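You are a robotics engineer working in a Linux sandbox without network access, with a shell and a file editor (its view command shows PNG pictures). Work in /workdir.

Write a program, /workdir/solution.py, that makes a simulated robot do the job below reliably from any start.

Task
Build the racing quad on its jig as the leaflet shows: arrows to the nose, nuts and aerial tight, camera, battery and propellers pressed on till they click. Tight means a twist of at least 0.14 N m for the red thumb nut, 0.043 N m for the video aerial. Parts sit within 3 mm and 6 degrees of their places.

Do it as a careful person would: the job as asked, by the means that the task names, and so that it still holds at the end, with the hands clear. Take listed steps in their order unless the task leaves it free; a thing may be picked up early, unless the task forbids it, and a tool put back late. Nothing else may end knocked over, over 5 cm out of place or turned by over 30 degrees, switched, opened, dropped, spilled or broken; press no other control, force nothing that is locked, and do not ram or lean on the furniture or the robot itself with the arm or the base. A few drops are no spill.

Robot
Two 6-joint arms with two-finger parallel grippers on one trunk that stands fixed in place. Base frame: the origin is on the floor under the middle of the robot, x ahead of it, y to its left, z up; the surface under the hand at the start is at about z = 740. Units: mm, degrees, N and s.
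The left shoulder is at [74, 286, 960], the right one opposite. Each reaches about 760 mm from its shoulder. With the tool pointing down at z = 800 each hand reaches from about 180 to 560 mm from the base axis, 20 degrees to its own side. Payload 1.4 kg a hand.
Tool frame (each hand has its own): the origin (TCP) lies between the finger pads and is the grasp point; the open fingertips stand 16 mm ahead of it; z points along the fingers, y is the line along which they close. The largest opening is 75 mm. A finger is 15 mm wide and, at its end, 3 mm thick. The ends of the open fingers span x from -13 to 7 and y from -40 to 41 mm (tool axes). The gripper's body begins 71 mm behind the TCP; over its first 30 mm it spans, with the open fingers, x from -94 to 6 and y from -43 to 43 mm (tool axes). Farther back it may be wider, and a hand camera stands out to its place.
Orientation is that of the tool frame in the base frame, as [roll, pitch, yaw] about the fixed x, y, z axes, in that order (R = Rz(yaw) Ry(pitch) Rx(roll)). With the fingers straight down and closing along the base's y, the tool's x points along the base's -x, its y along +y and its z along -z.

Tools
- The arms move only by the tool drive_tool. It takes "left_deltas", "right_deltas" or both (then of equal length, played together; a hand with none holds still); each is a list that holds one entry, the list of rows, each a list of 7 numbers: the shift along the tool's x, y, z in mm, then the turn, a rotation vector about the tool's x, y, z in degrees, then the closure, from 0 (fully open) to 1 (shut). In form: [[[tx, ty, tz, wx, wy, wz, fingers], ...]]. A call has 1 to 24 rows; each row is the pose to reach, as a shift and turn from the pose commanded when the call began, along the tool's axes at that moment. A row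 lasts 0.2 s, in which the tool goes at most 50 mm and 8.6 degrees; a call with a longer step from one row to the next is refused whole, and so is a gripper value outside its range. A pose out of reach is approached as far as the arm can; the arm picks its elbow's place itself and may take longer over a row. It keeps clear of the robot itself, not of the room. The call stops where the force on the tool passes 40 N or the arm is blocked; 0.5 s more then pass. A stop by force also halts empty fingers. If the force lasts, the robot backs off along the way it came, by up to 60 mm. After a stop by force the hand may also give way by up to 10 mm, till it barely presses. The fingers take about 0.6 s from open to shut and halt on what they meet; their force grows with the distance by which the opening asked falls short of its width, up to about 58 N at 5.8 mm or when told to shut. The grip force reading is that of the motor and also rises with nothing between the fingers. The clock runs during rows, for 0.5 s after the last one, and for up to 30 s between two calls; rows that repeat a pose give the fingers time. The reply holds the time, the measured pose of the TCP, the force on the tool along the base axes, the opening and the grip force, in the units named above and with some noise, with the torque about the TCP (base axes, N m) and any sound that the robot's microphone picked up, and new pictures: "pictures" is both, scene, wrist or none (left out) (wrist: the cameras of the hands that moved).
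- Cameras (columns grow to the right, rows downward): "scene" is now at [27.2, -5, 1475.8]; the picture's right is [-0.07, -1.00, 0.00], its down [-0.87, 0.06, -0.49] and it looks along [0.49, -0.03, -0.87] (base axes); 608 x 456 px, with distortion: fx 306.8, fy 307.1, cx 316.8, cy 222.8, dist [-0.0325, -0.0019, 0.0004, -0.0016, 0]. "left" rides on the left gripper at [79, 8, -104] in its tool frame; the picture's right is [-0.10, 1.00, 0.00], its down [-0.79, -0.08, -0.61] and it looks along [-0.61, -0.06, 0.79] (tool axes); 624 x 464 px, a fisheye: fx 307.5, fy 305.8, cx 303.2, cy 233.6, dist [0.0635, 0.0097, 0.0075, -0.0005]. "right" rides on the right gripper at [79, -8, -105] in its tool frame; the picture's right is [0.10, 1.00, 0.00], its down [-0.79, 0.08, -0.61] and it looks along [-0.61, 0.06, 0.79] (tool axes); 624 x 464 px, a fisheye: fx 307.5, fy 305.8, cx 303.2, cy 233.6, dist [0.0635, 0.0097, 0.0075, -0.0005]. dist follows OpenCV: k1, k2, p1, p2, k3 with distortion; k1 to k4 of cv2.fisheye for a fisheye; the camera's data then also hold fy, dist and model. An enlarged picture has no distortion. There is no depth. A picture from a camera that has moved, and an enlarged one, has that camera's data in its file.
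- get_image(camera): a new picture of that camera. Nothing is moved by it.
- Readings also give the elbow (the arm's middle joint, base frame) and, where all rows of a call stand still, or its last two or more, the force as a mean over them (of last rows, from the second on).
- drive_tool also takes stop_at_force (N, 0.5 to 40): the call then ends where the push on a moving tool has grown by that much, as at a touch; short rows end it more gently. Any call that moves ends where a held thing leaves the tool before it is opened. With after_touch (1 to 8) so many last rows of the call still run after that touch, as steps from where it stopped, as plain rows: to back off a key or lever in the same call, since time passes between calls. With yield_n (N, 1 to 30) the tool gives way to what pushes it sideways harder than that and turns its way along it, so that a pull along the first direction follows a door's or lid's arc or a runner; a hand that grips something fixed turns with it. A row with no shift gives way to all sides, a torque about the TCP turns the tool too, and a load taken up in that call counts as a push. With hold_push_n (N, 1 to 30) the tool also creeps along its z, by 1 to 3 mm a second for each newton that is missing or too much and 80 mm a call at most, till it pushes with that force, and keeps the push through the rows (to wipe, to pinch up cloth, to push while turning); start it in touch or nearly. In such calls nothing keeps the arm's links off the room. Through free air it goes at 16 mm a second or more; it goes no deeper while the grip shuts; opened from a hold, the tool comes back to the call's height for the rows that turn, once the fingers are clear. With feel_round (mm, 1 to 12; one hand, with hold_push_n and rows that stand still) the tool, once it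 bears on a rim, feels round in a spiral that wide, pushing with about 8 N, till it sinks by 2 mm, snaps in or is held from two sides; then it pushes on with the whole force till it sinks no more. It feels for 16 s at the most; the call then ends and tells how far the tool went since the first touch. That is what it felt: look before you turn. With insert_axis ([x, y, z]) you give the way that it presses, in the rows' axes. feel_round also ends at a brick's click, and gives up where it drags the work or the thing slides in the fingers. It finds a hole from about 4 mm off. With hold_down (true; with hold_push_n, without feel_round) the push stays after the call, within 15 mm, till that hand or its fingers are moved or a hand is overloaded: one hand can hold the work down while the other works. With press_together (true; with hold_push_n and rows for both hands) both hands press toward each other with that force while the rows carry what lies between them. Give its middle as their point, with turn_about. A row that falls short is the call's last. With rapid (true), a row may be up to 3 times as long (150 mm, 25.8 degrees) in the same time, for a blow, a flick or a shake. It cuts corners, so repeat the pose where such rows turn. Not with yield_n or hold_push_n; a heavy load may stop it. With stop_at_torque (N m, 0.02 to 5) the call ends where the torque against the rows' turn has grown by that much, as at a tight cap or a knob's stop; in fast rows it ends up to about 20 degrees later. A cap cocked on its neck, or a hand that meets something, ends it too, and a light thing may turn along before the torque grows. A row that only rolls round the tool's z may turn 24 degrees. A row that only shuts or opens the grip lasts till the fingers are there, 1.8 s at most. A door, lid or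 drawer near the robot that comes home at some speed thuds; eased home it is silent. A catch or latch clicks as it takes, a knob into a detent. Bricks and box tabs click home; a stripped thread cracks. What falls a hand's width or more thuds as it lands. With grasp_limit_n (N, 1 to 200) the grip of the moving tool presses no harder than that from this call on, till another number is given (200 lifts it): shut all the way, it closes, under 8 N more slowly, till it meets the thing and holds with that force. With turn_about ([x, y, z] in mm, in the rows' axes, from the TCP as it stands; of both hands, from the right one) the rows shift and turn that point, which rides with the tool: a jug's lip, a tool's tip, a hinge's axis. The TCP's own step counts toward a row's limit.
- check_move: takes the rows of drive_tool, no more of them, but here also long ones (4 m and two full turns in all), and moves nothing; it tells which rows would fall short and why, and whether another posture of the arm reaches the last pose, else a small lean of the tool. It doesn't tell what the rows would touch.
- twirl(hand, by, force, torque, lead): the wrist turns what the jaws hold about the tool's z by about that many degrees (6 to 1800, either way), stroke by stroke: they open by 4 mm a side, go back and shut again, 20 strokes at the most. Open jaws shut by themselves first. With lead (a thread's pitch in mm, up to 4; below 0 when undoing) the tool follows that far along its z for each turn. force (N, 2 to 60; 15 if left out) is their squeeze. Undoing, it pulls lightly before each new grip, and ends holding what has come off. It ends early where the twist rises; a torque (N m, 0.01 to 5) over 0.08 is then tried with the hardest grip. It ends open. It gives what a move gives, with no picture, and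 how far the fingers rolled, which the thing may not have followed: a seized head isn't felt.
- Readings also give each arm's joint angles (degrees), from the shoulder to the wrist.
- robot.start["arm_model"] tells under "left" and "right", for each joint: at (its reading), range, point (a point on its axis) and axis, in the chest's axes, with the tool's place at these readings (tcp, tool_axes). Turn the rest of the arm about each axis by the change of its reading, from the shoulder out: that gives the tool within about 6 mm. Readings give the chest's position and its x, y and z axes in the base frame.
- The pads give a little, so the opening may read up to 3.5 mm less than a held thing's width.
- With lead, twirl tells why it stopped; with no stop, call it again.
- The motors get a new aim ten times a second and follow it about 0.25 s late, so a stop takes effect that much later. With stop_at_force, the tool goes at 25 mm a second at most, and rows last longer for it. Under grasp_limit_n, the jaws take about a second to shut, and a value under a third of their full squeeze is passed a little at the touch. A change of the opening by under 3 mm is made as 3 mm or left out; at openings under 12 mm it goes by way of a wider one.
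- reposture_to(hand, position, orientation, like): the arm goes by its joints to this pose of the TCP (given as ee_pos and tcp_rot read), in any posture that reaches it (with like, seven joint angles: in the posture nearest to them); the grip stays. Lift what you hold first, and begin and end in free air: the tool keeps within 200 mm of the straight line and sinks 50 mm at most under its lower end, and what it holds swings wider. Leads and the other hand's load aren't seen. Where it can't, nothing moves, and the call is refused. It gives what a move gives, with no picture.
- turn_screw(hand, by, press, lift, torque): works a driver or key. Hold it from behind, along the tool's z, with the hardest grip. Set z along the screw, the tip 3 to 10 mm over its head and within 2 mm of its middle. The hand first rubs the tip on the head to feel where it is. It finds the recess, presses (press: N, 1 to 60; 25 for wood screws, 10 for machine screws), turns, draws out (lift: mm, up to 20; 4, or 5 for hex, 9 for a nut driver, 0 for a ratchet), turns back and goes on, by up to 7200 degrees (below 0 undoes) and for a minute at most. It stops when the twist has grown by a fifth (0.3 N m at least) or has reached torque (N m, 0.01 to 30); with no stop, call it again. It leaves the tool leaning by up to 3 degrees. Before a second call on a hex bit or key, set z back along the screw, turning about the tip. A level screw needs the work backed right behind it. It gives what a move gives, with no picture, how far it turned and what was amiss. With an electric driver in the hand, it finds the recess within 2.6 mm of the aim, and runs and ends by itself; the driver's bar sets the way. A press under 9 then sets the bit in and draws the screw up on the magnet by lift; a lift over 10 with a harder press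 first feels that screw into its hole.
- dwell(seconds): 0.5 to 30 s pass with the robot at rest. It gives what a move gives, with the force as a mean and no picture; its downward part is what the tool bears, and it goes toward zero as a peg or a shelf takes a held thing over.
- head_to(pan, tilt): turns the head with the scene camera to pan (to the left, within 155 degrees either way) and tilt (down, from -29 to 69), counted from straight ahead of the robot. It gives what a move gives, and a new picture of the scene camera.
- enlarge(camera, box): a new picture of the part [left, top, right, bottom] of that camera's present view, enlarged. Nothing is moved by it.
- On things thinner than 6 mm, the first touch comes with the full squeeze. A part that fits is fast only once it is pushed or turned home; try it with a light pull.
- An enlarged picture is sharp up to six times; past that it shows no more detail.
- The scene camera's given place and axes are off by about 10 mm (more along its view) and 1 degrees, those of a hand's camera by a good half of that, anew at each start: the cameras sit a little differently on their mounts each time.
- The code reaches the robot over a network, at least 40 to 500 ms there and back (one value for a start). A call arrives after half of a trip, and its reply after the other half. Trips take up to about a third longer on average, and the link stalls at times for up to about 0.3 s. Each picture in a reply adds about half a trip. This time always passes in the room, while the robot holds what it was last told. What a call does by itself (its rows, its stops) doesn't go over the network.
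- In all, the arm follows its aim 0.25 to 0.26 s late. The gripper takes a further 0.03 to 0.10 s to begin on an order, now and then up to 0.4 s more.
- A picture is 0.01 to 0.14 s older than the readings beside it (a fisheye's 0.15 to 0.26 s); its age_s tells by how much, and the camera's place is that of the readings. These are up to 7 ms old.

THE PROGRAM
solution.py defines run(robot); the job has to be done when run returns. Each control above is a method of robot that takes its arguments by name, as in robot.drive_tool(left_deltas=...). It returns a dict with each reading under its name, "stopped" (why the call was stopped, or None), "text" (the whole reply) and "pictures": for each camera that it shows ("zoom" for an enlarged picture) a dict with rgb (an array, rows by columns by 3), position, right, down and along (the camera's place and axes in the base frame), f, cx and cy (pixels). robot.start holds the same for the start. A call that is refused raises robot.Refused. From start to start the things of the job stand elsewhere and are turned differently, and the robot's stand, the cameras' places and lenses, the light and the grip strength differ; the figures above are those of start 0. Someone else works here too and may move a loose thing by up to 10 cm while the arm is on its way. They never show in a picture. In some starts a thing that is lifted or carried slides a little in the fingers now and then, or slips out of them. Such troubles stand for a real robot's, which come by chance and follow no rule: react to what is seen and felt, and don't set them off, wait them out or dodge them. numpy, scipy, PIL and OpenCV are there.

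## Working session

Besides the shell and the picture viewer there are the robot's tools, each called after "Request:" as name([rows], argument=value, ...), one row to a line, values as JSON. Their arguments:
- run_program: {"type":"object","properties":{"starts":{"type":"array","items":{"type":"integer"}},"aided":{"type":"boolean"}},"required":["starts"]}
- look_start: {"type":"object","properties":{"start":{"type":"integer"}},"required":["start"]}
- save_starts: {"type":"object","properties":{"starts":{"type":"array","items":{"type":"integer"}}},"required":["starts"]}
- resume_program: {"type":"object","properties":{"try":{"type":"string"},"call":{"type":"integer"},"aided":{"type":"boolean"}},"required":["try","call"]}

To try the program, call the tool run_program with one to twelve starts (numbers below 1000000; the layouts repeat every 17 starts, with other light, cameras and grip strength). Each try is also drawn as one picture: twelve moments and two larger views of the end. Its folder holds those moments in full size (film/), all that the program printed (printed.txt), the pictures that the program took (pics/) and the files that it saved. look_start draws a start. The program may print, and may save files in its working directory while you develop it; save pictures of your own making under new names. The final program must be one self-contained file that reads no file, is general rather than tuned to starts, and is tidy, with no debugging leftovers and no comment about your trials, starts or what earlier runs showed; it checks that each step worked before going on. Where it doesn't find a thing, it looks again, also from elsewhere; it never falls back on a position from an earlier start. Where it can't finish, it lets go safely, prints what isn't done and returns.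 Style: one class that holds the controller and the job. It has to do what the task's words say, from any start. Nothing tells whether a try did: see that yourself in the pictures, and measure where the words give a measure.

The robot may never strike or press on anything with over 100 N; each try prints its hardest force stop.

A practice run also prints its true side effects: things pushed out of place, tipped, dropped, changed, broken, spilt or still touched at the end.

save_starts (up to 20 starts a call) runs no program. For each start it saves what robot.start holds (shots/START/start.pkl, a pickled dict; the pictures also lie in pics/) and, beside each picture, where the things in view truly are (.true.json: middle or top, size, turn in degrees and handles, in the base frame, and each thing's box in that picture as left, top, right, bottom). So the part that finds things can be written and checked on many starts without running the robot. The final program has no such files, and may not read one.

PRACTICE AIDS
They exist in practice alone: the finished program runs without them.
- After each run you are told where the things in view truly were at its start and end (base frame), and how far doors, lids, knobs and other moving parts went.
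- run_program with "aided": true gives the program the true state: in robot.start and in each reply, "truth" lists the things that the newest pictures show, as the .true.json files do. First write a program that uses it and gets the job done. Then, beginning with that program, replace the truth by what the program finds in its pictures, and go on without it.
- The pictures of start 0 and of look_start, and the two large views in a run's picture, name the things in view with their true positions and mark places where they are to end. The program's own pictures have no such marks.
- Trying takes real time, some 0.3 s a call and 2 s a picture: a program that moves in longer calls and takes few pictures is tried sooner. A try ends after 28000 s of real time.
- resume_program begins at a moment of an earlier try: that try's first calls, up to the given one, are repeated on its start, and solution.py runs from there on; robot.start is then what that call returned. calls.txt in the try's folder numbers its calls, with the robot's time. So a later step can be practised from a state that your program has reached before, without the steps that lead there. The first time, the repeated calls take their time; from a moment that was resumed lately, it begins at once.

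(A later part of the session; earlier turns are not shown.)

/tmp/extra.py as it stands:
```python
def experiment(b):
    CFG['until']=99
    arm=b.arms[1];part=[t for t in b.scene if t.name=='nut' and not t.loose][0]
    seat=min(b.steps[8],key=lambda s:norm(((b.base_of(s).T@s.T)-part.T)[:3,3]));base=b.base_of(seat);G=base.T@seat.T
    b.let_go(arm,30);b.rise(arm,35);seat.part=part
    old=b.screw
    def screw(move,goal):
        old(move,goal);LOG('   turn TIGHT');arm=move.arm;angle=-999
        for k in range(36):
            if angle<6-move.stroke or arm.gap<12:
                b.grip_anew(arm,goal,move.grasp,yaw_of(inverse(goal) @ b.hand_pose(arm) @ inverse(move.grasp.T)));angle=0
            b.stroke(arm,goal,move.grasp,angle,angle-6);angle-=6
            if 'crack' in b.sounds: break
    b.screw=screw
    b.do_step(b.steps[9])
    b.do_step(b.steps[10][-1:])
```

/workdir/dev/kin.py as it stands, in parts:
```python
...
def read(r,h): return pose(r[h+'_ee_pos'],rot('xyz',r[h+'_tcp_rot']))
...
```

```bash
cd /workdir; cat src/f_finding.py
```

```text
# ---------------------------------------------------------------- finding things by their colours

PALETTE = np.array([TABLE_BLUE, WOOD, GREY, BLACK, ORANGE, RED, BLUE, YELLOW, GREEN, PURPLE, TEAL, WHITE, SLATE], float)
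SHADES = tone([PALETTE, np.vstack([0.9 * PALETTE[0], 0.6 * PALETTE[1:]])]).reshape(-1, 3) * (0.55, 1, 1)
TABLE, TAKEN, PALE = 0, len(PALETTE), [2, 11, 12]

# What it counts to see one label (column) where another (row) is expected.  TAKEN is added to the labels that known things explain.
CREDIT = np.hstack([np.eye(TAKEN), 0.1 + 0.35 * np.eye(TAKEN)])
CREDIT[:, TABLE] = -1
CREDIT[np.ix_(PALE, PALE)] = 0.4 + 0.6 * np.eye(3)
CREDIT[PALE, TABLE] = -0.5
CREDIT[1, 3:5] = 0.4  # the plates may cover the wood

# Each kind's number, its chief colour, the turn after which it looks the same, the heights it may
# stand on, and the attitudes (roll, pitch) in which it may rest besides upright.
ON_ITS_SIDES, UPSIDE_DOWN = [(90, 0), (-90, 0)], [(180, 0)]
KINDS = {name: Record(count=count, colour=colour, period=period, heights=heights, attitudes=attitudes)
         for name, count, colour, period, heights, attitudes in [
    ("jig", 1, WOOD, 360, [0], []), ("tray", 1, WOOD, 180, [0], []), ("rack", 1, WOOD, 180, [0], []),
    ("top plate", 1, BLACK, 180, [0, 14], []), ("bottom plate", 1, BLACK, 360, [0, 14], []),
    ("green arm", 2, GREEN, 360, [0], []), ("purple arm", 2, PURPLE, 360, [0], []),
    ("red board", 1, RED, 360, [0], []), ("blue board", 1, BLUE, 360, [0], []), ("yellow board", 1, YELLOW, 360, [0], []),
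    ("green propeller", 2, GREEN, 180, [0], []), ("purple propeller", 2, PURPLE, 180, [0], []),
    ("battery", 1, WHITE, 360, [0], []), ("aerial", 1, TEAL, 0, [0, 6], [(86.7, 0)]),
    ("nut", 2, RED, 0, [0], [(90, 0), (180, 0), (57, 0)]),
    ("camera", 1, WHITE, 360, [0], ON_ITS_SIDES + UPSIDE_DOWN + [(0, -90)]), ("sleeve", 2, WHITE, 0, [0, 6], [(90, 0)])]}
WOODEN, BOARDS = ("jig", "tray", "rack"), ("red board", "blue board", "yellow board")
REVERSIBLE = ("sleeve", "green propeller", "purple propeller")
GLOSSY = {"nut": 0.74}  # the share of a thing that is sure to show its colour

# The turns about x and z after which a thing looks nearly the same.
TWINS = {"jig": [(0, 180)], "camera": [(180, 0)], "nut": [(180, 0)], **dict.fromkeys(BOARDS, [(0, 90), (0, 180), (0, 270)])}


def nearest_colour(tones):
    nearness = (tones * (0.55, 1, 1)).astype(np.float32) @ SHADES.T.astype(np.float32) - dot(SHADES, SHADES).astype(np.float32) / 2
    return (nearness.argmax(-1) % len(PALETTE)).astype(np.uint8)


def table_tone(view):
    """The table's tone, taken from the bluest of the brighter pixels."""
    tones = view.tones[::4, ::4].reshape(-1, 3)
    tones = tones[tones[:, 0] > np.percentile(tones[:, 0], 60)]
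    blueness = -tones[:, 1] - tones[:, 2]
    return np.median(tones[blueness > np.percentile(blueness, 90)], 0)


def label_colours(view, table, outline):
    """Names each pixel's colour.  The dull colours count only within the table's outline."""
    tones = view.tones - table + tone(TABLE_BLUE)
    view.labels = np.vstack([nearest_colour(rows) for rows in np.array_split(tones, 16)])
    rim = np.linspace(outline, np.roll(outline, 1, 0), 40).reshape(-1, 3)
    view.on_table = cv2.erode(inside(view, rim), np.ones((9, 9))) > 0
    view.on_table |= ~np.isin(view.labels, nearest_colour(tone([WHITE, GREY, BLACK, WOOD])))


def trimmed(mask, width):
    return cv2.morphologyEx(mask.astype(np.uint8), cv2.MORPH_OPEN, np.ones((width, width)))


def table_patch(view, table):
    """A mask of the table's bare top."""
    difference = view.tones - table
    mask = trimmed((norm(difference[..., 1:]) < 0.13) & (difference[..., 0] > -0.65), 3)
    _, patches, stats, _ = cv2.connectedComponentsWithStats(mask)
    return patches == 1 + stats[1:, cv2.CC_STAT_AREA].argmax()


def outline_of(mask):
    hull = cv2.convexHull(cv2.findNonZero(mask.astype(np.uint8)))
    return cv2.approxPolyDP(hull, 2.0, True)[:, 0].astype(float)


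def find_leaflet(view, patch, form):
    """The leaflet stands where the table's far rim runs straight across."""
    columns = np.nonzero(patch.any(0))[0][::4]
    rim = on_plane(view, np.c_[columns, patch.argmax(0)[columns]], TABLE_Z)
    level_with = np.abs(rim[:, :1] - rim[:, 0]) < 6
    T = pose(np.median(rim[level_with[level_with.sum(1).argmax()]], 0))
    leaflet = body("leaflet", form, T, lying(T))
    fit([view], [leaflet], [], 30)
    return leaflet


def long_edges(outline):
    """The long edges of an outline on the table, each as its middle and its outward normal."""
    for a, b in zip(outline, np.roll(outline, -1, 0)):
        normal = unit(np.cross(b - a, UP))
        if norm(b - a) > 300:
            yield (a + b) / 2, normal * np.sign(normal @ (a - outline.mean(0)))


def inside(view, points):
    """A mask of the hull of some points in the picture."""
    uv = pixels(view, points[carry(inverse(view.T), points)[:, 2] > 20]).round().astype(np.int32)
    return cv2.fillConvexPoly(np.zeros_like(view.labels), cv2.convexHull(uv), 1) if len(uv) else np.zeros_like(view.labels)


def stitch(pictures):
    """One picture from enlargements of the same view."""
    f = max(p["f"] for p in pictures)
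    starts = np.array([-np.array([p["cx"], p["cy"]]) / p["f"] for p in pictures])
    ends = starts + [(np.array(p["rgb"].shape[1::-1]) - 1) / p["f"] for p in pictures]
    width, height = ((ends.max(0) - starts.min(0)) * f).astype(int)
    rgb = np.zeros((height, width, 3), np.uint8)
    for p, start in zip(pictures, starts):
        warp = np.c_[np.eye(2) * f / p["f"], (start - starts.min(0)) * f]
        cv2.warpAffine(p["rgb"], warp, (width, height), rgb, cv2.INTER_LINEAR, cv2.BORDER_TRANSPARENT)
    return dict(pictures[0], rgb=rgb, f=f, cx=-starts[:, 0].min() * f, cy=-starts[:, 1].min() * f)


def silhouette(view, form, T, count):
    """Some pixels that the shape would cover, and their colour labels."""
    corners = pixels(view, carry(T, form.corners))
    low, high = corners.min(0), corners.max(0)
    stride = max(1.0, np.sqrt(cv2.contourArea(cv2.convexHull(corners.astype(np.float32))) / count))
    uv = np.stack(np.meshgrid(*[np.arange(a + stride / 2, b, stride) for a, b in zip(low, high)]), -1).reshape(-1, 2)
    depth, colour, _ = cast(form, carry(inverse(T), view.T[:3, 3]), sight_lines(view, uv) @ T[:3, :3])
    return uv[np.isfinite(depth)], nearest_colour(tone(colour[np.isfinite(depth)]))


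def agreement(view, uv, expected):
    """From -1 to 1: how well the picture shows the expected labels at these pixels."""
    column, row = np.moveaxis(np.clip(uv + 0.5, 0, view.size - 1).astype(int), -1, 0)
    return CREDIT[expected, view.labels[row, column]].sum(-1) / max(1, len(expected))


def take_pixels(view, thing):
    """Marks the pixels that a found thing explains."""
    for piece in thing.form.solids:
        own = view.labels == nearest_colour(tone(piece.colour)) if thing.name in WOODEN else True
        view.labels[(cv2.dilate(inside(view, carry(thing.T, piece.corners)), np.ones((3, 3))) > 0) & own] = TAKEN


def take_explained(view, scene):
    """Marks just those pixels whose colours the scene explains, for a part may lie on top of it."""
    grid = np.stack(np.meshgrid(*[np.arange(1, size, 3) for size in view.size]), -1)
    rows = [trace(scene, view.T[:3, 3], sight_lines(view, uv.reshape(-1, 2)))[1] for uv in np.array_split(grid, 8)]
    expected = nearest_colour(tone(np.vstack(rows))).reshape(grid.shape[:2])
    for label in range(1, TAKEN):
        explained = cv2.dilate(np.isin(expected, PALE if label in PALE else label).astype(np.uint8), np.ones((3, 3)))
        view.labels[(view.labels == label) & (cv2.resize(explained, view.size) > 0)] += TAKEN


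def blobs(view, colour, form):
    """The boxes of the patches of a colour that are large enough to be a piece of the shape."""
    _, _, stats, centres = cv2.connectedComponentsWithStats(trimmed(view.on_table & (view.labels == nearest_colour(tone(colour))), 3))
    scales = view.f / norm(on_plane(view, centres, TABLE_Z) - view.T[:3, 3])
    large = [k for k in 1 + np.argsort(-stats[1:, 4]) if stats[k, 4] > 0.05 * (form.radius * scales[k]) ** 2]
    return [(stats[k, :2], stats[k, :2] + stats[k, 2:4], scales[k]) for k in large[:8]]


def resting(form, attitude):
    """The shape's pose when it rests in an attitude at height 0, with its middle over the origin."""
    R = turn("xy", attitude)
    return pose((*-(R @ form.middle)[:2], -(form.corners @ R[2]).min()), R)


def guesses(view, form, kind, attitude):
    """Rough poses at which the shape's colours agree with the picture's, each with the height it stands on."""
    rest, found = resting(form, attitude), []
    level = carry(rest, form.middle)[2]
    for low, high, scale in blobs(view, kind.colour, form):
        margin = 0.3 * form.radius * scale
        stride = max(1.5 * scale, np.sqrt(np.prod(high - low + 2 * margin) / 900))
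        spots = np.stack(np.meshgrid(*[np.arange(a - margin, b + margin, stride) for a, b in zip(low, high)]), -1).reshape(-1, 2)
        middle = on_plane(view, (low + high) / 2, TABLE_Z + level) - level * UP
        for yaw in np.arange(0, 360 if attitude[0] % 180 else kind.period or 1, 10 if form.radius > 40 else 15):
            uv, expected = silhouette(view, form, flat(*middle, yaw) @ rest, 120)
            merit = agreement(view, uv + (spots - (low + high) / 2)[:, None], expected)
            found.append((merit.max(), spots[merit.argmax()], yaw))
    distinct = []
    for merit, spot, yaw in sorted(found, key=lambda guess: -guess[0]):
        alike = [abs(wrap(yaw - turned)) for other, turned in distinct if norm(spot - other) < form.radius * scale]
        if merit > 0.1 and len(alike) < 3 and min(alike, default=180) > 25:
            distinct.append((spot, yaw))
    return [(flat(*on_plane(view, spot, TABLE_Z + level + height) - level * UP, yaw) @ rest, height)
            for spot, yaw in distinct[:6] for height in kind.heights]


def facing(direction):
    """Some axes whose z points in this direction."""
    x = unit(np.cross((0.6, 0.8, 0.031), direction))
    return np.array([x, np.cross(direction, x), direction]).T


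def tumbled_guesses(view, form, chief, low, high, distance):
    """Poses at this distance, in attitudes all round, that agree best with the picture; their chief colour lies about in a box."""
    eye, axes, found = view.T[:3, 3], facing(sight_lines(view, (low + high) / 2)), []
    margin = 0.2 * form.radius * view.f / distance
    stride = np.sqrt(np.prod(high - low + 2 * margin) / 350)
    spots = np.stack(np.meshgrid(*[np.arange(a - margin, b + margin, stride) for a, b in zip(low, high)]), -1).reshape(-1, 2)
    grid = np.c_[form.radius * np.mgrid[-1:1:36j, -1:1:36j].reshape(2, -1).T, np.full(36 * 36, distance)]
    spins = axes @ turn("z", np.arange(0, 360, 12)[:, None])
    for k, z in enumerate(np.linspace(1, -1, 120)):
        own = facing(np.r_[np.sqrt(1 - z * z) * np.array([np.cos(2.4 * k), np.sin(2.4 * k)]), z])
        depth, colour, _ = cast(form, form.middle - distance * own[:, 2], unit(grid) @ own.T)
        hits = np.nonzero(np.isfinite(depth))[0]
        some = np.random.default_rng(k).permutation(hits)[:60]
        expected = nearest_colour(tone(colour[some]))
        uv = pixels(view, eye + grid[some] @ spins.transpose(0, 2, 1))
        anchors = np.average(uv, 1, 0.01 + (expected == nearest_colour(tone(chief))))
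        merits = (agreement(view, (uv - anchors[:, None])[:, None] + spots[:, None], expected) - 0.3) * len(hits)
        for spin in np.argsort(-merits.max(1))[:4]:
            middle = spots[merits[spin].argmax()] - anchors[spin] + (low + high) / 2
            T = pose(eye + distance * sight_lines(view, middle), spins[spin] @ own.T) @ pose(-form.middle)
            found.append((merits[spin].max() * (1 + 0.08 * T[2, 2]), T))
    return found


def backed(view, form, T, scene, share):
    """The pose, moved along the line of sight till the shape meets the scene, bar a share of it that may be hidden."""
    eye = view.T[:3, 3]
    points = carry(T, form.edges[::1 + len(form.edges) // 300, :3]) - eye
    scale = np.quantile(trace(scene, eye, unit(points))[0] / norm(points), share)
    scale = min(scale, (TABLE_Z - eye[2]) / points[:, 2].min())
    return shifted(T, (scale - 1) * (carry(T, form.middle) - eye))


def fallen_poses(view, form, kind, scene):
    """Rough poses of a part that may lie anyhow, on anything."""
    found, poses = [], []
    for low, high, _ in blobs(view, kind.colour, form)[:3]:
        depths = trace(scene, view.T[:3, 3], sight_lines(view, low + (high - low) * np.mgrid[0:1:9j, 0:1:9j].reshape(2, -1).T))[0]
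        near, far = np.quantile(depths, (0.1, 0.7)) - 0.3 * form.radius
        for distance in np.linspace(far, near, 1 + (far > 1.15 * near)):
            found += [(merit, T) for merit, T in tumbled_guesses(view, form, kind.colour, low, high, distance) if merit > 0]
    marks = np.array([form.middle + form.radius * axis for axis in (UP, -UP, (1, 0, 0) * np.sign([kind.period]))])
    for _, T in sorted(found, key=lambda guess: -guess[0]):
        if len(poses) < 24 and all(norm(carry(T, marks) - carry(other, marks)).max() > 0.4 * form.radius for other in poses):
            poses.append(T)
    return [backed(view, form, T, scene, share) for T in poses for share in (0.02, 0.3)]


def heights_under(thing, scene):
    """How high above the table the other things are, under the points of a thing's foot."""
    foot = carry(thing.T, thing.form.edges[:, :3])
    foot = foot[foot[:, 2] < foot[:, 2].min() + 1.2]
    eye = foot.mean(0) + 20000 * UP
    rays = unit(foot - eye)
    return eye[2] + rays[:, 2] * trace([other for other in scene if other is not thing], eye, rays)[0] - TABLE_Z


def grounded(view, thing):
    """The thing's pose, drawn back along the line of sight if it dips into the table."""
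    sunk, sight = TABLE_Z - carry(thing.T, thing.form.corners)[:, 2].min(), carry(thing.T, thing.form.middle) - view.T[:3, 3]
    return shifted(thing.T, sight * sunk / min(sight[2], -30)) if sunk > 0.7 else thing.T


def rate(view, thing):
    return thing.score + agreement(view, *silhouette(view, thing.form, thing.T, 600))


def lying(T):
    """The spread of a pose that is free to slide and turn on a level surface."""
    return level_spread(T, 20, 0.2, 0.2, 20)


def leaning_poses(view, thing):
    """Poses that look much like the thing's, but with one side raised."""
    middle = carry(thing.prior, thing.form.middle)
    for lean in (0, 0), (10, 0), (-10, 0), (0, 7), (0, -7):
        raised_middle = on_plane(view, pixels(view, middle), middle[2] + thing.form.radius / 12)
        yield pose(raised_middle, thing.prior[:3, :3] @ turn("xy", lean)) @ pose(-thing.form.middle)


def find(view, name, form, scene, hints, fallen):
    """The likeliest thing of this kind in the picture, or None; if it may have fallen, it is sought in all attitudes."""
    def rated(T, spread, handicap):
        thing = body(name, form, T, spread)
        thing.leaning = handicap > 0.05
        fit([view], [thing], scene, reach_for(view, thing, 3 + form.radius / 10), 200)
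        thing.merit = thing.score + min(agreement(view, *silhouette(view, form, thing.T, 600)), GLOSSY.get(name, 1)) - handicap
        return thing

    def likeliest(best, things):
        least = 1.2 if kind.colour is WHITE else 0.95
        things = [thing for thing in things if not fallen or (thing.score > 0.45 and thing.merit > least and norm((thing.T - view.T)[:3, 3]) < 330)]
        return max([best] + things, key=lambda thing: thing.merit)

    kind = KINDS[name]
    hinted = [rated(T, lying(T), 0) for other, T in hints
              if other == name and all(norm(T[:3, 3] - thing.T[:3, 3]) > 5 for thing in scene if thing.name == name)]
    best = max(hinted, key=lambda thing: thing.merit, default=Record(merit=-np.inf, score=1))
    for attitude in [(0, 0)] + kind.attitudes:
        for T, height in guesses(view, form, kind, attitude):
            under = heights_under(body(name, form, T), [b for b in scene if b.name in WOODEN])
            if abs(under.max() - height) < 3 or (height == 0 and np.median(under) < 1):
                best = likeliest(best, [rated(T, lying(T), 0.02 * any(attitude))])
    if best.score < 0.7 and name not in WOODEN:
        best = likeliest(best, [rated(T, level_spread(T, 20, 4, 6, 20), 8 / form.radius) for T in leaning_poses(view, best)])
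    if fallen and best.merit < 1.6:
        found = [rated(T, level_spread(T, 20, 6, 15, 20), 0.1) for T in fallen_poses(view, form, kind, scene)]
        best = likeliest(best, [rated(thing.T, thing.spread, 0.1) for thing in sorted(found, key=lambda thing: -thing.merit)[:8]])
    if best.merit < 0.75 or best.score < 0.3:
        return None
    if name in REVERSIBLE and best.T[2, 2] < 0:
        best.T = best.prior = turned_about_middle(best, (180, 0))
    return best


def turned_about_middle(thing, angles):
    return thing.T @ pose(thing.form.middle, turn("xz", angles)) @ pose(-thing.form.middle)


def best_twin(view, thing, scene):
    """Of the poses in which the thing looks much the same, takes the one whose edges show best; tells if that is a new one."""
    if thing.name not in TWINS or (thing.name in BOARDS and thing.T[:3, 2] @ (view.T - thing.T)[:3, 3] < 0):
        return False
    twins = [seek(view, body(thing.name, thing.form, turned_about_middle(thing, angles)),
                  [other for other in scene if other is not thing], level_spread(thing.T, 2, 0.3, 0.3, 2), 2)
             for angles in [(0, 0)] + TWINS[thing.name]]
    best = max(twins, key=lambda twin: twin.score + 0.02 * (twin is twins[0]))
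    if best is not twins[0]:
        settle(thing, best.T, thing.spread)
    return best is not twins[0]


def take_stock(view, forms, scene, kinds, hints, fallen=False):
    """Adds to the scene what the picture shows of these kinds and the scene lacks."""
    for name in kinds:
        while sum(thing.name == name for thing in scene) < KINDS[name].count:
            thing = find(view, name, forms[name], scene, hints, fallen)
            if thing is None:
                break
            scene.append(thing)
            take_pixels(view, thing)
```

```bash
cd /workdir && cat mk.sh && ls && ls dev src && wc -l src/* solution.py
```

```text
#!/bin/bash
cd /workdir; if [ "$1" = final ]; then cat src/*.py > solution.py; else cat src/*.py dev/hook.py > solution.py; fi; python -c "import ast;ast.parse(open('solution.py').read())"
at.sh
dev
dl.sh
ed
lg.sh
lq.sh
mk.sh
mont.py
old
pics
runs
shots
sm.sh
solution.py
src
src_v
start0
v
dev:
ba.py
ba9.pkl
ba9b.pkl
ba9c.pkl
bake.py
cfg.json
drops.py
dry_resume.py
e1.py
e2.py
e3.py
e4.py
ed.py
ed1.py
extra.py
fake.py
hook.py
kin.py
lib.py
nuts.pkl
ortho.py
par.json
rp.py
sc_0.pkl
sc_026_start14.pkl
sc_026_start2.pkl
sc_026_start7.pkl
sc_026_start9.pkl
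sc_1.pkl
sc_10.pkl
sc_11.pkl
sc_12.pkl
sc_13.pkl
sc_14.pkl
sc_15.pkl
sc_2.pkl
sc_3.pkl
sc_4.pkl
sc_5.pkl
sc_6.pkl
sc_7.pkl
sc_8.pkl
sc_9.pkl
scenes.pkl
t1.py
t10.py
t11.py
t12.py
t13.py
t14.py
t15.py
t16.py
t17.py
t18.py
t19.py
t2.py
t20.py
t21.py
t22.py
t23.py
t24.py
t25.py
t26.py
t27.py
t3.py
t30.py
t31.py
t32.py
t33.py
t34.py
t35.py
t36.py
t37.py
t4.py
t40.py
t41.py
t42.py
t43.py
t5.py
t50.py
t51.py
t52.py
t6.py
t7.py
t8.py
t9.py

src:
a_geometry.py
b_solids.py
c_parts.py
c_robot.py
d_vision.py
e_arm.py
f_finding.py
g_planning.py
g_steps.py
h_builder.py
    86 src/a_geometry.py
   162 src/b_solids.py
   126 src/c_parts.py
    15 src/c_robot.py
   289 src/d_vision.py
   125 src/e_arm.py
   329 src/f_finding.py
   386 src/g_planning.py
    25 src/g_steps.py
   814 src/h_builder.py
  2493 solution.py
  4850 total
```

```bash
cd /workdir && cp solution.py old/solution_dev_036.py && ./mk.sh final && wc -l solution.py && (python -m pyflakes solution.py 2>&1 | head -20); grep -n "open(\|json\|pickle\|import " solution.py; cat dev/fake.py; cat dev/cfg.json; cat dev/extra.py | head -30
```

```text
2357 solution.py
python3.13: No module named pyflakes
8:from copy import copy
9:from itertools import product
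10:from types import SimpleNamespace as Record
12:import cv2
13:import numpy as np
14:from scipy.spatial import ConvexHull
15:from scipy.spatial.transform import Rotation
# dry run: survey from a recorded log, then an ideal robot with blank looks
exec(open('/workdir/solution.py').read())
class Fake:
    class Refused(Exception): pass
    def __init__(s,n):
        s.L=pickle.load(open(f'/workdir/runs/009_start{n}/log.pkl','rb'));s.start=s.L[0];s.k=3
        s.T={h:pose(s.start[h+'_ee_pos'],turn('xyz',s.start[h+'_tcp_rot'])) for h in SIDES};s.o={h:75 for h in SIDES};s.rows=0
    def reply(s):
        r=dict(stopped=None,text='heard: snap')
        for h in SIDES: r.update({h+'_ee_pos':s.T[h][:3,3]+(0,0,3),h+'_tcp_rot':Rotation.from_matrix(s.T[h][:3,:3]).as_euler('xyz',degrees=True),h+'_opening':s.o[h],h+'_wrist_force':np.zeros(3),h+'_grasp_force':0,h+'_ft_torque':[0,0,0]})
        return r
    def drive_tool(s,**k):
        for h in SIDES:
            if h+'_deltas' in k:
                R=np.array(k[h+'_deltas'][0]);P=[np.eye(4)]+[pose_of(r[:6]) for r in R];d=np.array([step_of(inverse(a)@b) for a,b in zip(P,P[1:])]);s.rows+=len(R)
                assert norm(d[:,:3]).max()<=50*(3 if k.get('rapid') else 1) and norm(d[:,3:]).max()<=8.6*(3 if k.get('rapid') else 1) and len(R)<=24,d
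                s.T[h]=s.T[h]@P[-1];s.o[h]=75*(1-R[-1,6]) if R[-1,6]<1 else s.width
        return s.reply()
    def head_to(s,**k): return s.L[2]
    def enlarge(s,camera,box):
        if camera=='scene': s.k+=1;return s.L[min(s.k-1,len(s.L)-3)]
        return s.L[-2 if camera=='left' else -1]
class Dry(Dev):
    def look(self,arm,points,*a,**k):
        for t in self.scene:t.score=1
        return Record(placed=True)
    def fit_held(self,*a): pass
    def forget(self,part): pass
    def drag(self,move): self.robot.r.width=0;super().drag(move);settle(move.part,shifted(move.part.T,move.shift),move.part.spread)
    def do_move(self,seats):
        try: super().do_move(seats)
        except Trouble as e: print('STUCK',e);raise SystemExit
    def zoom(self,*a): return super().zoom(*a) if not self.moves else None
    def take(self,move,*a,**k): self.robot.r.width=move.grasp.width;super().take(move,*a,**k)
    def stroke(self,*a,**k): return super().stroke(*a,**k)[0],(np.random.rand()>.7)*3
    def survey(self,*a,**k):
        self.robot.r.k=3
        if not self.scene: super().survey(*a,**k)
_bt=best_twin;_sk=seek
def best_twin(v,*a): return _bt(v,*a) if hasattr(v,'f') else False
def seek(v,t,s,sp,n):
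    if hasattr(v,'f'): return _sk(v,t,s,sp,n)
    t.score=1;return t
os.makedirs('/tmp/d'+sys.argv[1],exist_ok=True);os.chdir('/tmp/d'+sys.argv[1]);open('log.txt','w');CFG['until']=99
for n in map(int,sys.argv[1:]):
    f=Fake(n);b=Dry(Spy(f));t0=time.time()
    try:b.run()
    except Trouble as e: print(e)
    except SystemExit: pass
    print(n,'calls',b.robot.n,'rows',f.rows,time.time()-t0)
{}
```

```bash
cd /workdir && cat dev/hook.py
```

```text
# ======== development harness
import pickle, json, os, time, traceback, io, sys
np.set_printoptions(precision=1, suppress=True, linewidth=220)
CFG = json.load(open('/workdir/dev/cfg.json'))
DEBUG = 0
def LOG(*a): print(*a, file=open('log.txt', 'a'))
class _P(pickle.Pickler):
    def persistent_id(self, o): return self.ids.get(id(o))
class _U(pickle.Unpickler):
    def persistent_load(self, k): return self.objs[k]
def _objs(b):
    d = {'f:' + n: f for n, f in b.forms.items()}; d.update(forms=b.forms, grasps=b.grasps, robot=b.robot); return d
def save_state(b, f, extra=None):
    p = _P(open(f, 'wb')); p.ids = {id(o): k for k, o in _objs(b).items()}; p.dump(({k: v for k, v in b.__dict__.items() if not callable(v)}, extra))
def load_state(b, f):
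    u = _U(open(f, 'rb')); u.objs = _objs(b); d, extra = u.load(); b.__dict__.update(d)
    for st in b.steps:
        for s in st: s.__dict__.setdefault('begun', False); s.swings = 'propeller' in s.name
    for t in b.scene: t.__dict__.setdefault('sure', True)
    for r in [*b.scene, *b.arms]:
        for k, v in vars(r).items():
            if getattr(v, 'shape', 0) == (4, 4): setattr(r, k, pose(v[:3, 3], Rotation.from_matrix(v[:3, :3]).as_matrix()))
    return extra
class Spy:
    def __init__(s, robot, n=0): s.r, s.n, s.start, s.Refused = robot, n, robot.start, robot.Refused
    def __getattr__(s, name):
        def f(**k):
            r = getattr(s.r, name)(**k); s.n += 1; s.last = r
            if name not in ('enlarge', 'head_to', 'check_move', 'get_image'):
                h = k.get('hand') or ('left' if 'left_deltas' in k else 'right' if 'right_deltas' in k else 'left')
                rows = k.get(h + '_deltas', [[]])[0]
                odd = [l for l in r['text'].split('\n') if not l.startswith(('left', 'right', 'time', 'chest', 'head'))]
                LOG(f'  {s.n} {name[:5]} {h[0]} n{len(rows)}', ' '.join(f'{a[:9]}={b}' for a, b in k.items() if 'deltas' not in a and a not in ('hand', 'insert_axis')), np.array(r[h + '_ee_pos']),
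                    'F', np.array(r[h + '_wrist_force']).round(0), *(('T', np.array(r[h + '_ft_torque']) * 100) if CFG.get('torque') else ()), 'o', r[h + '_opening'], 'g', r[h + '_grasp_force'], r['stopped'] or '', ' '.join(odd))
            return r
        return f
def overlay(view, things, scene):
    im = np.clip(view.rgb, 0, 255).astype(np.uint8).copy()
    for t in things:
        s = visible_edges(view, t, scene, 300)
        if len(s.points) < 4: continue
        find_edges(s, 3); ok = (s.match > .25) & (np.abs(misses(s)[0]) < 1.5)
        for p, o in zip(pixels(view, carry(t.T, s.points)), ok): cv2.circle(im, (int(p[0] * 16), int(p[1] * 16)), 12, (0, 255, 0) if o else (255, 0, 255), -1, cv2.LINE_AA, 4)
    return im
def short(n): return ''.join(w[:2] for w in n.split())
class Dev(QuadBuilder):
    def enlarged(self, camera, low, high):
        p = super().enlarged(camera, low, high); self._pic = p; return p
    def look(self, arm, points, *a, **k):
        n = self.robot.n + 1; t0 = time.process_time(); grip = arm.grip; first = arm.first_grip; self._pic = None; self.__dict__.pop('_view', None)
        save_state(self, f'look{n}.pkl', (arm.side, points, a, k))
        try: return super().look(arm, points, *a, **k)
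        finally:
            view = self.__dict__.pop('_view', None); self._pic = None
            if view is not None:
                others = [t for t in self.scene if t is not arm.held]
                e = inverse(view.prior) @ view.T; tip = step_of(arm.mount @ e @ inverse(arm.mount)); tip[:3] = (view.T @ inverse(arm.mount))[:3, :3] @ tip[:3]
                shown = [t for t in self.scene if len(visible_edges(view, t, others, 30).points) > 3]
                LOG(f'  {n} LOOK f{view.f:.0f} {time.process_time() - t0:.1f}s tip', tip, ' '.join(f'{short(t.name)}{100 * t.score:.0f}' for t in shown if t.sought > 15),
                    *(('grip', step_of(arm.grip @ inverse(grip)), 'SLID' * (arm.first_grip is not first)) if arm.held else ()))
                cv2.imwrite(f'ov{n}.jpg', overlay(view, shown + [view.riders[0][0]], others)[..., ::-1])
    def zoom(self, arm, points):
        self._view = super().zoom(arm, points); return self._view
    def find_fingers(self, arm):
        super().find_fingers(arm); self.__dict__.pop('_view', None); LOG('mount', arm.side, step_of(arm.mount @ inverse(arm.given_mount)), step_of(inverse(arm.given_mount) @ arm.mount))
    def do_move(self, seats):
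        k = self.moves; done = sum(s.part is not None for st in self.steps for s in st)
        self._pic = None; save_state(self, f'state{k}.pkl', self.robot.n); LOG(f'MOVE {k} done {done} call {self.robot.n}')
        if done >= CFG.get('until', 99): raise SystemExit
        try: super().do_move(seats)
        except Trouble as e: LOG('TROUBLE', e); raise
    def take(self, move, *a, **k):
        T = move.grasp.T; P = lambda T: round(np.degrees(np.arctan2(-T[2, 0], -T[2, 2])))
        LOG(' pick', move.part.name, move.arm.side, 'cost %.1f' % move.cost, 'final' if move.final else 'stop', 'w', move.grasp.width, 'at', T[:3, 3].round(), 'pitch', P(move.start @ T), P(move.goal @ T), 'open', move.opening, move.release, 'stroke', getattr(move, 'stroke', 'ROUGH'), 'from', move.start[:3, 3].round(), 'to', move.goal[:3, 3].round())
        return super().take(move, *a, **k)
    def drag(self, move):
        LOG(' pick', move.part.name, move.arm.side, 'cost %.1f' % move.cost, 'drag', move.part.T[:3, 3], move.shift); super().drag(move)
    def push_home(self, *a):
        LOG(' ON'); return super().push_home(*a)
    def find_motor(self, seat):
        r = super().find_motor(seat); LOG(' MOTOR', step_of(inverse(self.place_of(seat.base)) @ self.base_of(seat).T), 'change %.1f' % yaw_of(r)); return r
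    def straighten(self, arm, seat):
        LOG(' STRAIGHTEN'); super().straighten(arm, seat)
    def fit_held(self, arm, view, others):
        first = arm.first_grip; super().fit_held(arm, view, others)
        if others is self.scene: LOG('   HELD', '%.2f' % arm.held.score, arm.held.sought, step_of(inverse(first) @ arm.grip), 'SLID' * (arm.first_grip is not first)); self.__dict__.pop('_view', None)
    def press(self, arm, force):
        LOG(' PRESS', force); return super().press(arm, force)
    def check_seated(self, arm, part, goal, seat):
        try: super().check_seated(arm, part, goal, seat)
        finally: LOG(' seated', not part.loose, step_of(inverse(goal()) @ part.T))
    def find_parts(self, view, names, fallen, *a):
        t0 = time.process_time(); new = super().find_parts(view, names, fallen, *a)
        LOG('SPOT' if fallen else 'FOUND', self.robot.n, ' '.join(f'{short(t.name)}{carry(t.T, t.form.middle).round().astype(int)}' + ('t%.0f' % tilt_of(t.T)) * bool(tilt_of(t.T) > 1) + f' s{t.score:.2f} m{t.merit:.2f}' for t in new if self.moves or tilt_of(t.T) > 1), 'n', len(self.scene), '%.0fs' % (time.process_time() - t0))
        if fallen: cv2.imwrite(f'sp{self.robot.n}.jpg', overlay(view, new, self.scene)[..., ::-1])
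        return new
    def spot(self, arm, point, names, *a):
        save_state(self, f'spot{self.robot.n + 1}.pkl', (arm.side, point, (names, *a), {})); super().spot(arm, point, names, *a)
    def survey(self, seats):
        super().survey(seats)
        if self.leads: LOG('LEADS', *[p.round() for p in self.leads])
    def prepare(self, seats):
        self._pic = None; save_state(self, f'prep{self.robot.n}.pkl', self.robot.n)
        try: super().prepare(seats)
        except Trouble as e: LOG('TROUBLE in prepare', e); raise
    def stroke(self, arm, goal, hold, start, end, *a, **k):
        m = (self.hand_pose(arm) - goal @ flat(0, 0, 0, start) @ hold)[:3, 3]
        stopped, lag = super().stroke(arm, goal, hold, start, end, *a, **k)
        LOG(f"   turn {start:.0f} {yaw_of(inverse(goal) @ self.hand_pose(arm) @ inverse(hold)):.0f} lag {step_of(arm.read @ inverse(arm.aim))[5]:.1f} Tz {self.robot.last[arm.side + '_ft_torque'][2]} o {arm.gap}", m if start == 0 else '', 'STOP' * bool(stopped))
        return stopped, lag
    def miss_of(self, arm, goal):
        r = super().miss_of(arm, goal); LOG(' at', step_of(inverse(goal()) @ self.held_pose(arm))); return r
    def descend(self, arm, T, height, beyond=0):
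        r = super().descend(arm, T, height, beyond); H = self.hand_pose(arm); out = unit((T[:3, 3] - shoulder_of(arm.side)) * (1, 1, 0))
        if not beyond: LOG('   miss', np.array([out, SIDES[arm.side] * np.cross(out, UP), UP]) @ (H - T)[:3, 3], step_of(H @ inverse(T))[3:], 'r%.0f' % norm((T[:3, 3] - shoulder_of(arm.side))[:2]))
        return r
    def recognise(self, view):
        old = list(self.scene); super().recognise(view)
        LOG('SURVEY', self.robot.n, 'gone', [short(t.name) for t in old if not any(t is x for x in self.scene)])
    def get_ready(self): self.prepare(self.steps[0])
exec(open('/workdir/dev/extra.py').read())
def run(robot):
    resumed = robot.start.get('time', 0) > 0 or 'arm_model' not in robot.start
    if resumed:
        start = pickle.load(open(f"/workdir/runs/{CFG['try']}/start.pkl", 'rb'))
        spy = Spy(robot); spy.start = start; b = Dev(spy); spy.n = load_state(b, f"/workdir/runs/{CFG['try']}/{CFG['state']}.pkl")
        if CFG['state'].startswith('look'): spy.n = int(CFG['state'][4:]) - 1
    else:
        start = robot.start; b = Dev(Spy(robot))
    pickle.dump(start, open('start.pkl', 'wb'))
    try: (experiment if 'experiment' in globals() else Dev.run)(b)
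    except SystemExit: pass
    except Trouble as e: LOG('END', e)
    except Exception: LOG(traceback.format_exc()); print(traceback.format_exc()[-120:])
```

```bash
cd /workdir && cat > /tmp/scan.py <<'E'
import ast,builtins,re,collections,symtable
src=open('solution.py').read();tree=ast.parse(src)
names=collections.Counter(re.findall(r'[A-Za-z_]\w*',src))
defs=[]
for n in ast.walk(tree):
    if isinstance(n,(ast.FunctionDef,ast.ClassDef)): defs.append(n.name)
for n in tree.body:
    if isinstance(n,ast.Assign):
        for t in n.targets:
            defs+= [x.id for x in ast.walk(t) if isinstance(x,ast.Name)]
print('unused',[d for d in defs if names[d]<2])
top=symtable.symtable(src,'s','exec');G={s.get_name() for s in top.get_symbols() if s.is_assigned() or s.is_imported() or s.is_namespace()}
def walk(t):
    for s in t.get_symbols():
        if s.is_global() and s.is_referenced() and s.get_name() not in G and not hasattr(builtins,s.get_name()): print('undefined',t.get_name(),s.get_name())
        if t.get_type()=='function' and s.is_local() and not s.is_referenced() and s.get_name() not in('_','self') and not any(s.get_name() in [x.get_name() for x in c.get_symbols()] for c in t.get_children()): print('unused local',t.get_name(),s.get_name())
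    for c in t.get_children(): walk(c)
walk(top)
attrs={n.attr for n in ast.walk(tree) if isinstance(n,ast.Attribute) and isinstance(n.value,ast.Name) and n.value.id=='self'}
stored={n.attr for n in ast.walk(tree) if isinstance(n,ast.Attribute) and isinstance(n.ctx,ast.Store)}
print('self attrs undefined',[a for a in attrs if a not in stored and a not in defs])
print('max line',max(map(len,src.split('\n'))))
print('classes',[n.name for n in tree.body if isinstance(n,ast.ClassDef)])
E
python /tmp/scan.py; sed -n 1,30p solution.py; tail -70 solution.py
```

```text
unused ['__init__']
unused local lathed x
unused local lathed y
unused local lathed bevel
unused local lathed slopes
unused local lathed angle
unused local genexpr .0
unused local propeller_shape twist
unused local hand_shape opening
unused local genexpr .0
unused local fit scene
unused local fit most
unused local genexpr .0
unused local genexpr .0
unused local genexpr .0
unused local genexpr .0
unused local genexpr .0
unused local genexpr .0
unused local silhouette stride
unused local take_explained scene
unused local blobs form
unused local blobs scales
unused local guesses stride
unused local tumbled_guesses stride
unused local genexpr .0
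unused local likeliest least
unused local genexpr .0
unused local best_twin scene
unused local genexpr .0
unused local hand_balls x
unused local grasps_at width
unused local grasps_at handicap
unused local grasps_at middle
unused local grasps_round point
unused local grasps_round width
unused local grasps_round depth
unused local grasps_round onto
unused local pinches_on R
unused local alike_poses T
unused local rate_site lift
unused local rate_site widths
unused local genexpr .0
unused local free_spots form
unused local free_places name
unused local free_places attitudes
unused local first_move holding
unused local best_drag space
unused local best_release righting
unused local vantage roll
unused local vantage out
unused local within_reach inward
unused local way_between low
unused local way_between height
unused local way_between places
unused local genexpr .0
unused local genexpr .0
unused local around axes
unused local view_table columns
unused local genexpr .0
unused local search high
unused local search likely
unused local line_up margin
unused local swing goal
unused local swing hold
unused local genexpr .0
unused local plan space
unused local genexpr .0
unused local genexpr .0
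unused local genexpr .0
self attrs undefined []
max line 148
classes ['Trouble', 'QuadBuilder']
"""Builds the racing quad on its jig.

Every part is known as a small solid model.  The head camera finds the parts; the hand
cameras fit the models to the edges in their pictures, which tells where a part lies, how
it sits in the fingers and where its seat is.  The same fits keep correcting the arms'
readings.  Lengths are in mm, angles in degrees, poses are 4 x 4 matrices.
"""
from copy import copy
from itertools import product
from types import SimpleNamespace as Record

import cv2
import numpy as np
from scipy.spatial import ConvexHull
from scipy.spatial.transform import Rotation

cv2.setNumThreads(1)

# ---------------------------------------------------------------- poses

UP = np.array([0.0, 0.0, 1.0])
TABLE_Z = 740.0


def turn(axes, degrees):
    return Rotation.from_euler(axes, degrees, degrees=True).as_matrix()


def pose(position=(0, 0, 0), rotation=np.eye(3)):
    T = np.eye(4)
        move = best_release(space, self.table, arm, arm.held, self.held_pose(arm), grasp)
        if not np.isfinite(move.cost):
            raise Trouble(f"no place was found to lay the {arm.held.name} down")
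        self.lay_down(move)

    def clear_hands(self):
        for arm in self.arms:
            if not arm.parked and arm.read[2, 3] < TABLE_Z + 150:
                self.lift(arm)
            if arm.held:
                self.set_aside(arm)

    def prepare(self, seats):
        """Gets the hands empty and the parts for these seats found."""
        if self.upset:
            self.clear_hands()
        if self.upset or self.lacking(seats):
            self.survey(seats)
        for arm in self.arms:
            if not arm.calibrated:
                self.calibrate(arm)
        if self.lacking(seats):
            self.search(seats)
        self.upset = False

    def do_step(self, step):
        """Fills the step's seats, and tries anew after a trouble while the patience lasts."""
        trouble = Trouble("it took too many moves")
        for _ in range(PATIENCE + 4 * len(step)):
            seats = [seat for seat in step if seat.part is None]
            if not seats:
                return
            try:
                self.prepare(seats)
                self.moves += 1
                self.do_move(seats)
            except (Trouble, self.robot.Refused) as error:
                trouble, self.upset = error, True
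                print(f"Looking again: {error}.")
        if any(seat.part is None for seat in step):
            raise Trouble(trouble)

    def withdraw(self):
        """Empties the hands and takes them out of the way."""
        for _ in range(3):
            try:
                self.clear_hands()
                for arm in self.arms:
                    self.park(arm)
                return
            except (Trouble, self.robot.Refused):
                continue
        for arm in self.arms:
            if arm.held:
                self.drive(arm, [raised(arm.aim, -10 * k) for k in range(1, 25)], stop_at_force=8)
                self.let_go(arm, OPEN)
                self.lift(arm)

    def run(self):
        try:
            for step in self.steps:
                self.do_step(step)
            print("The quad is built.")
        except Trouble as trouble:
            print(f"Stopped: {trouble}. Not done:", ", ".join(seat.name for step in self.steps for seat in step if seat.part is None))
        self.withdraw()


def run(robot):
    QuadBuilder(robot).run()
```

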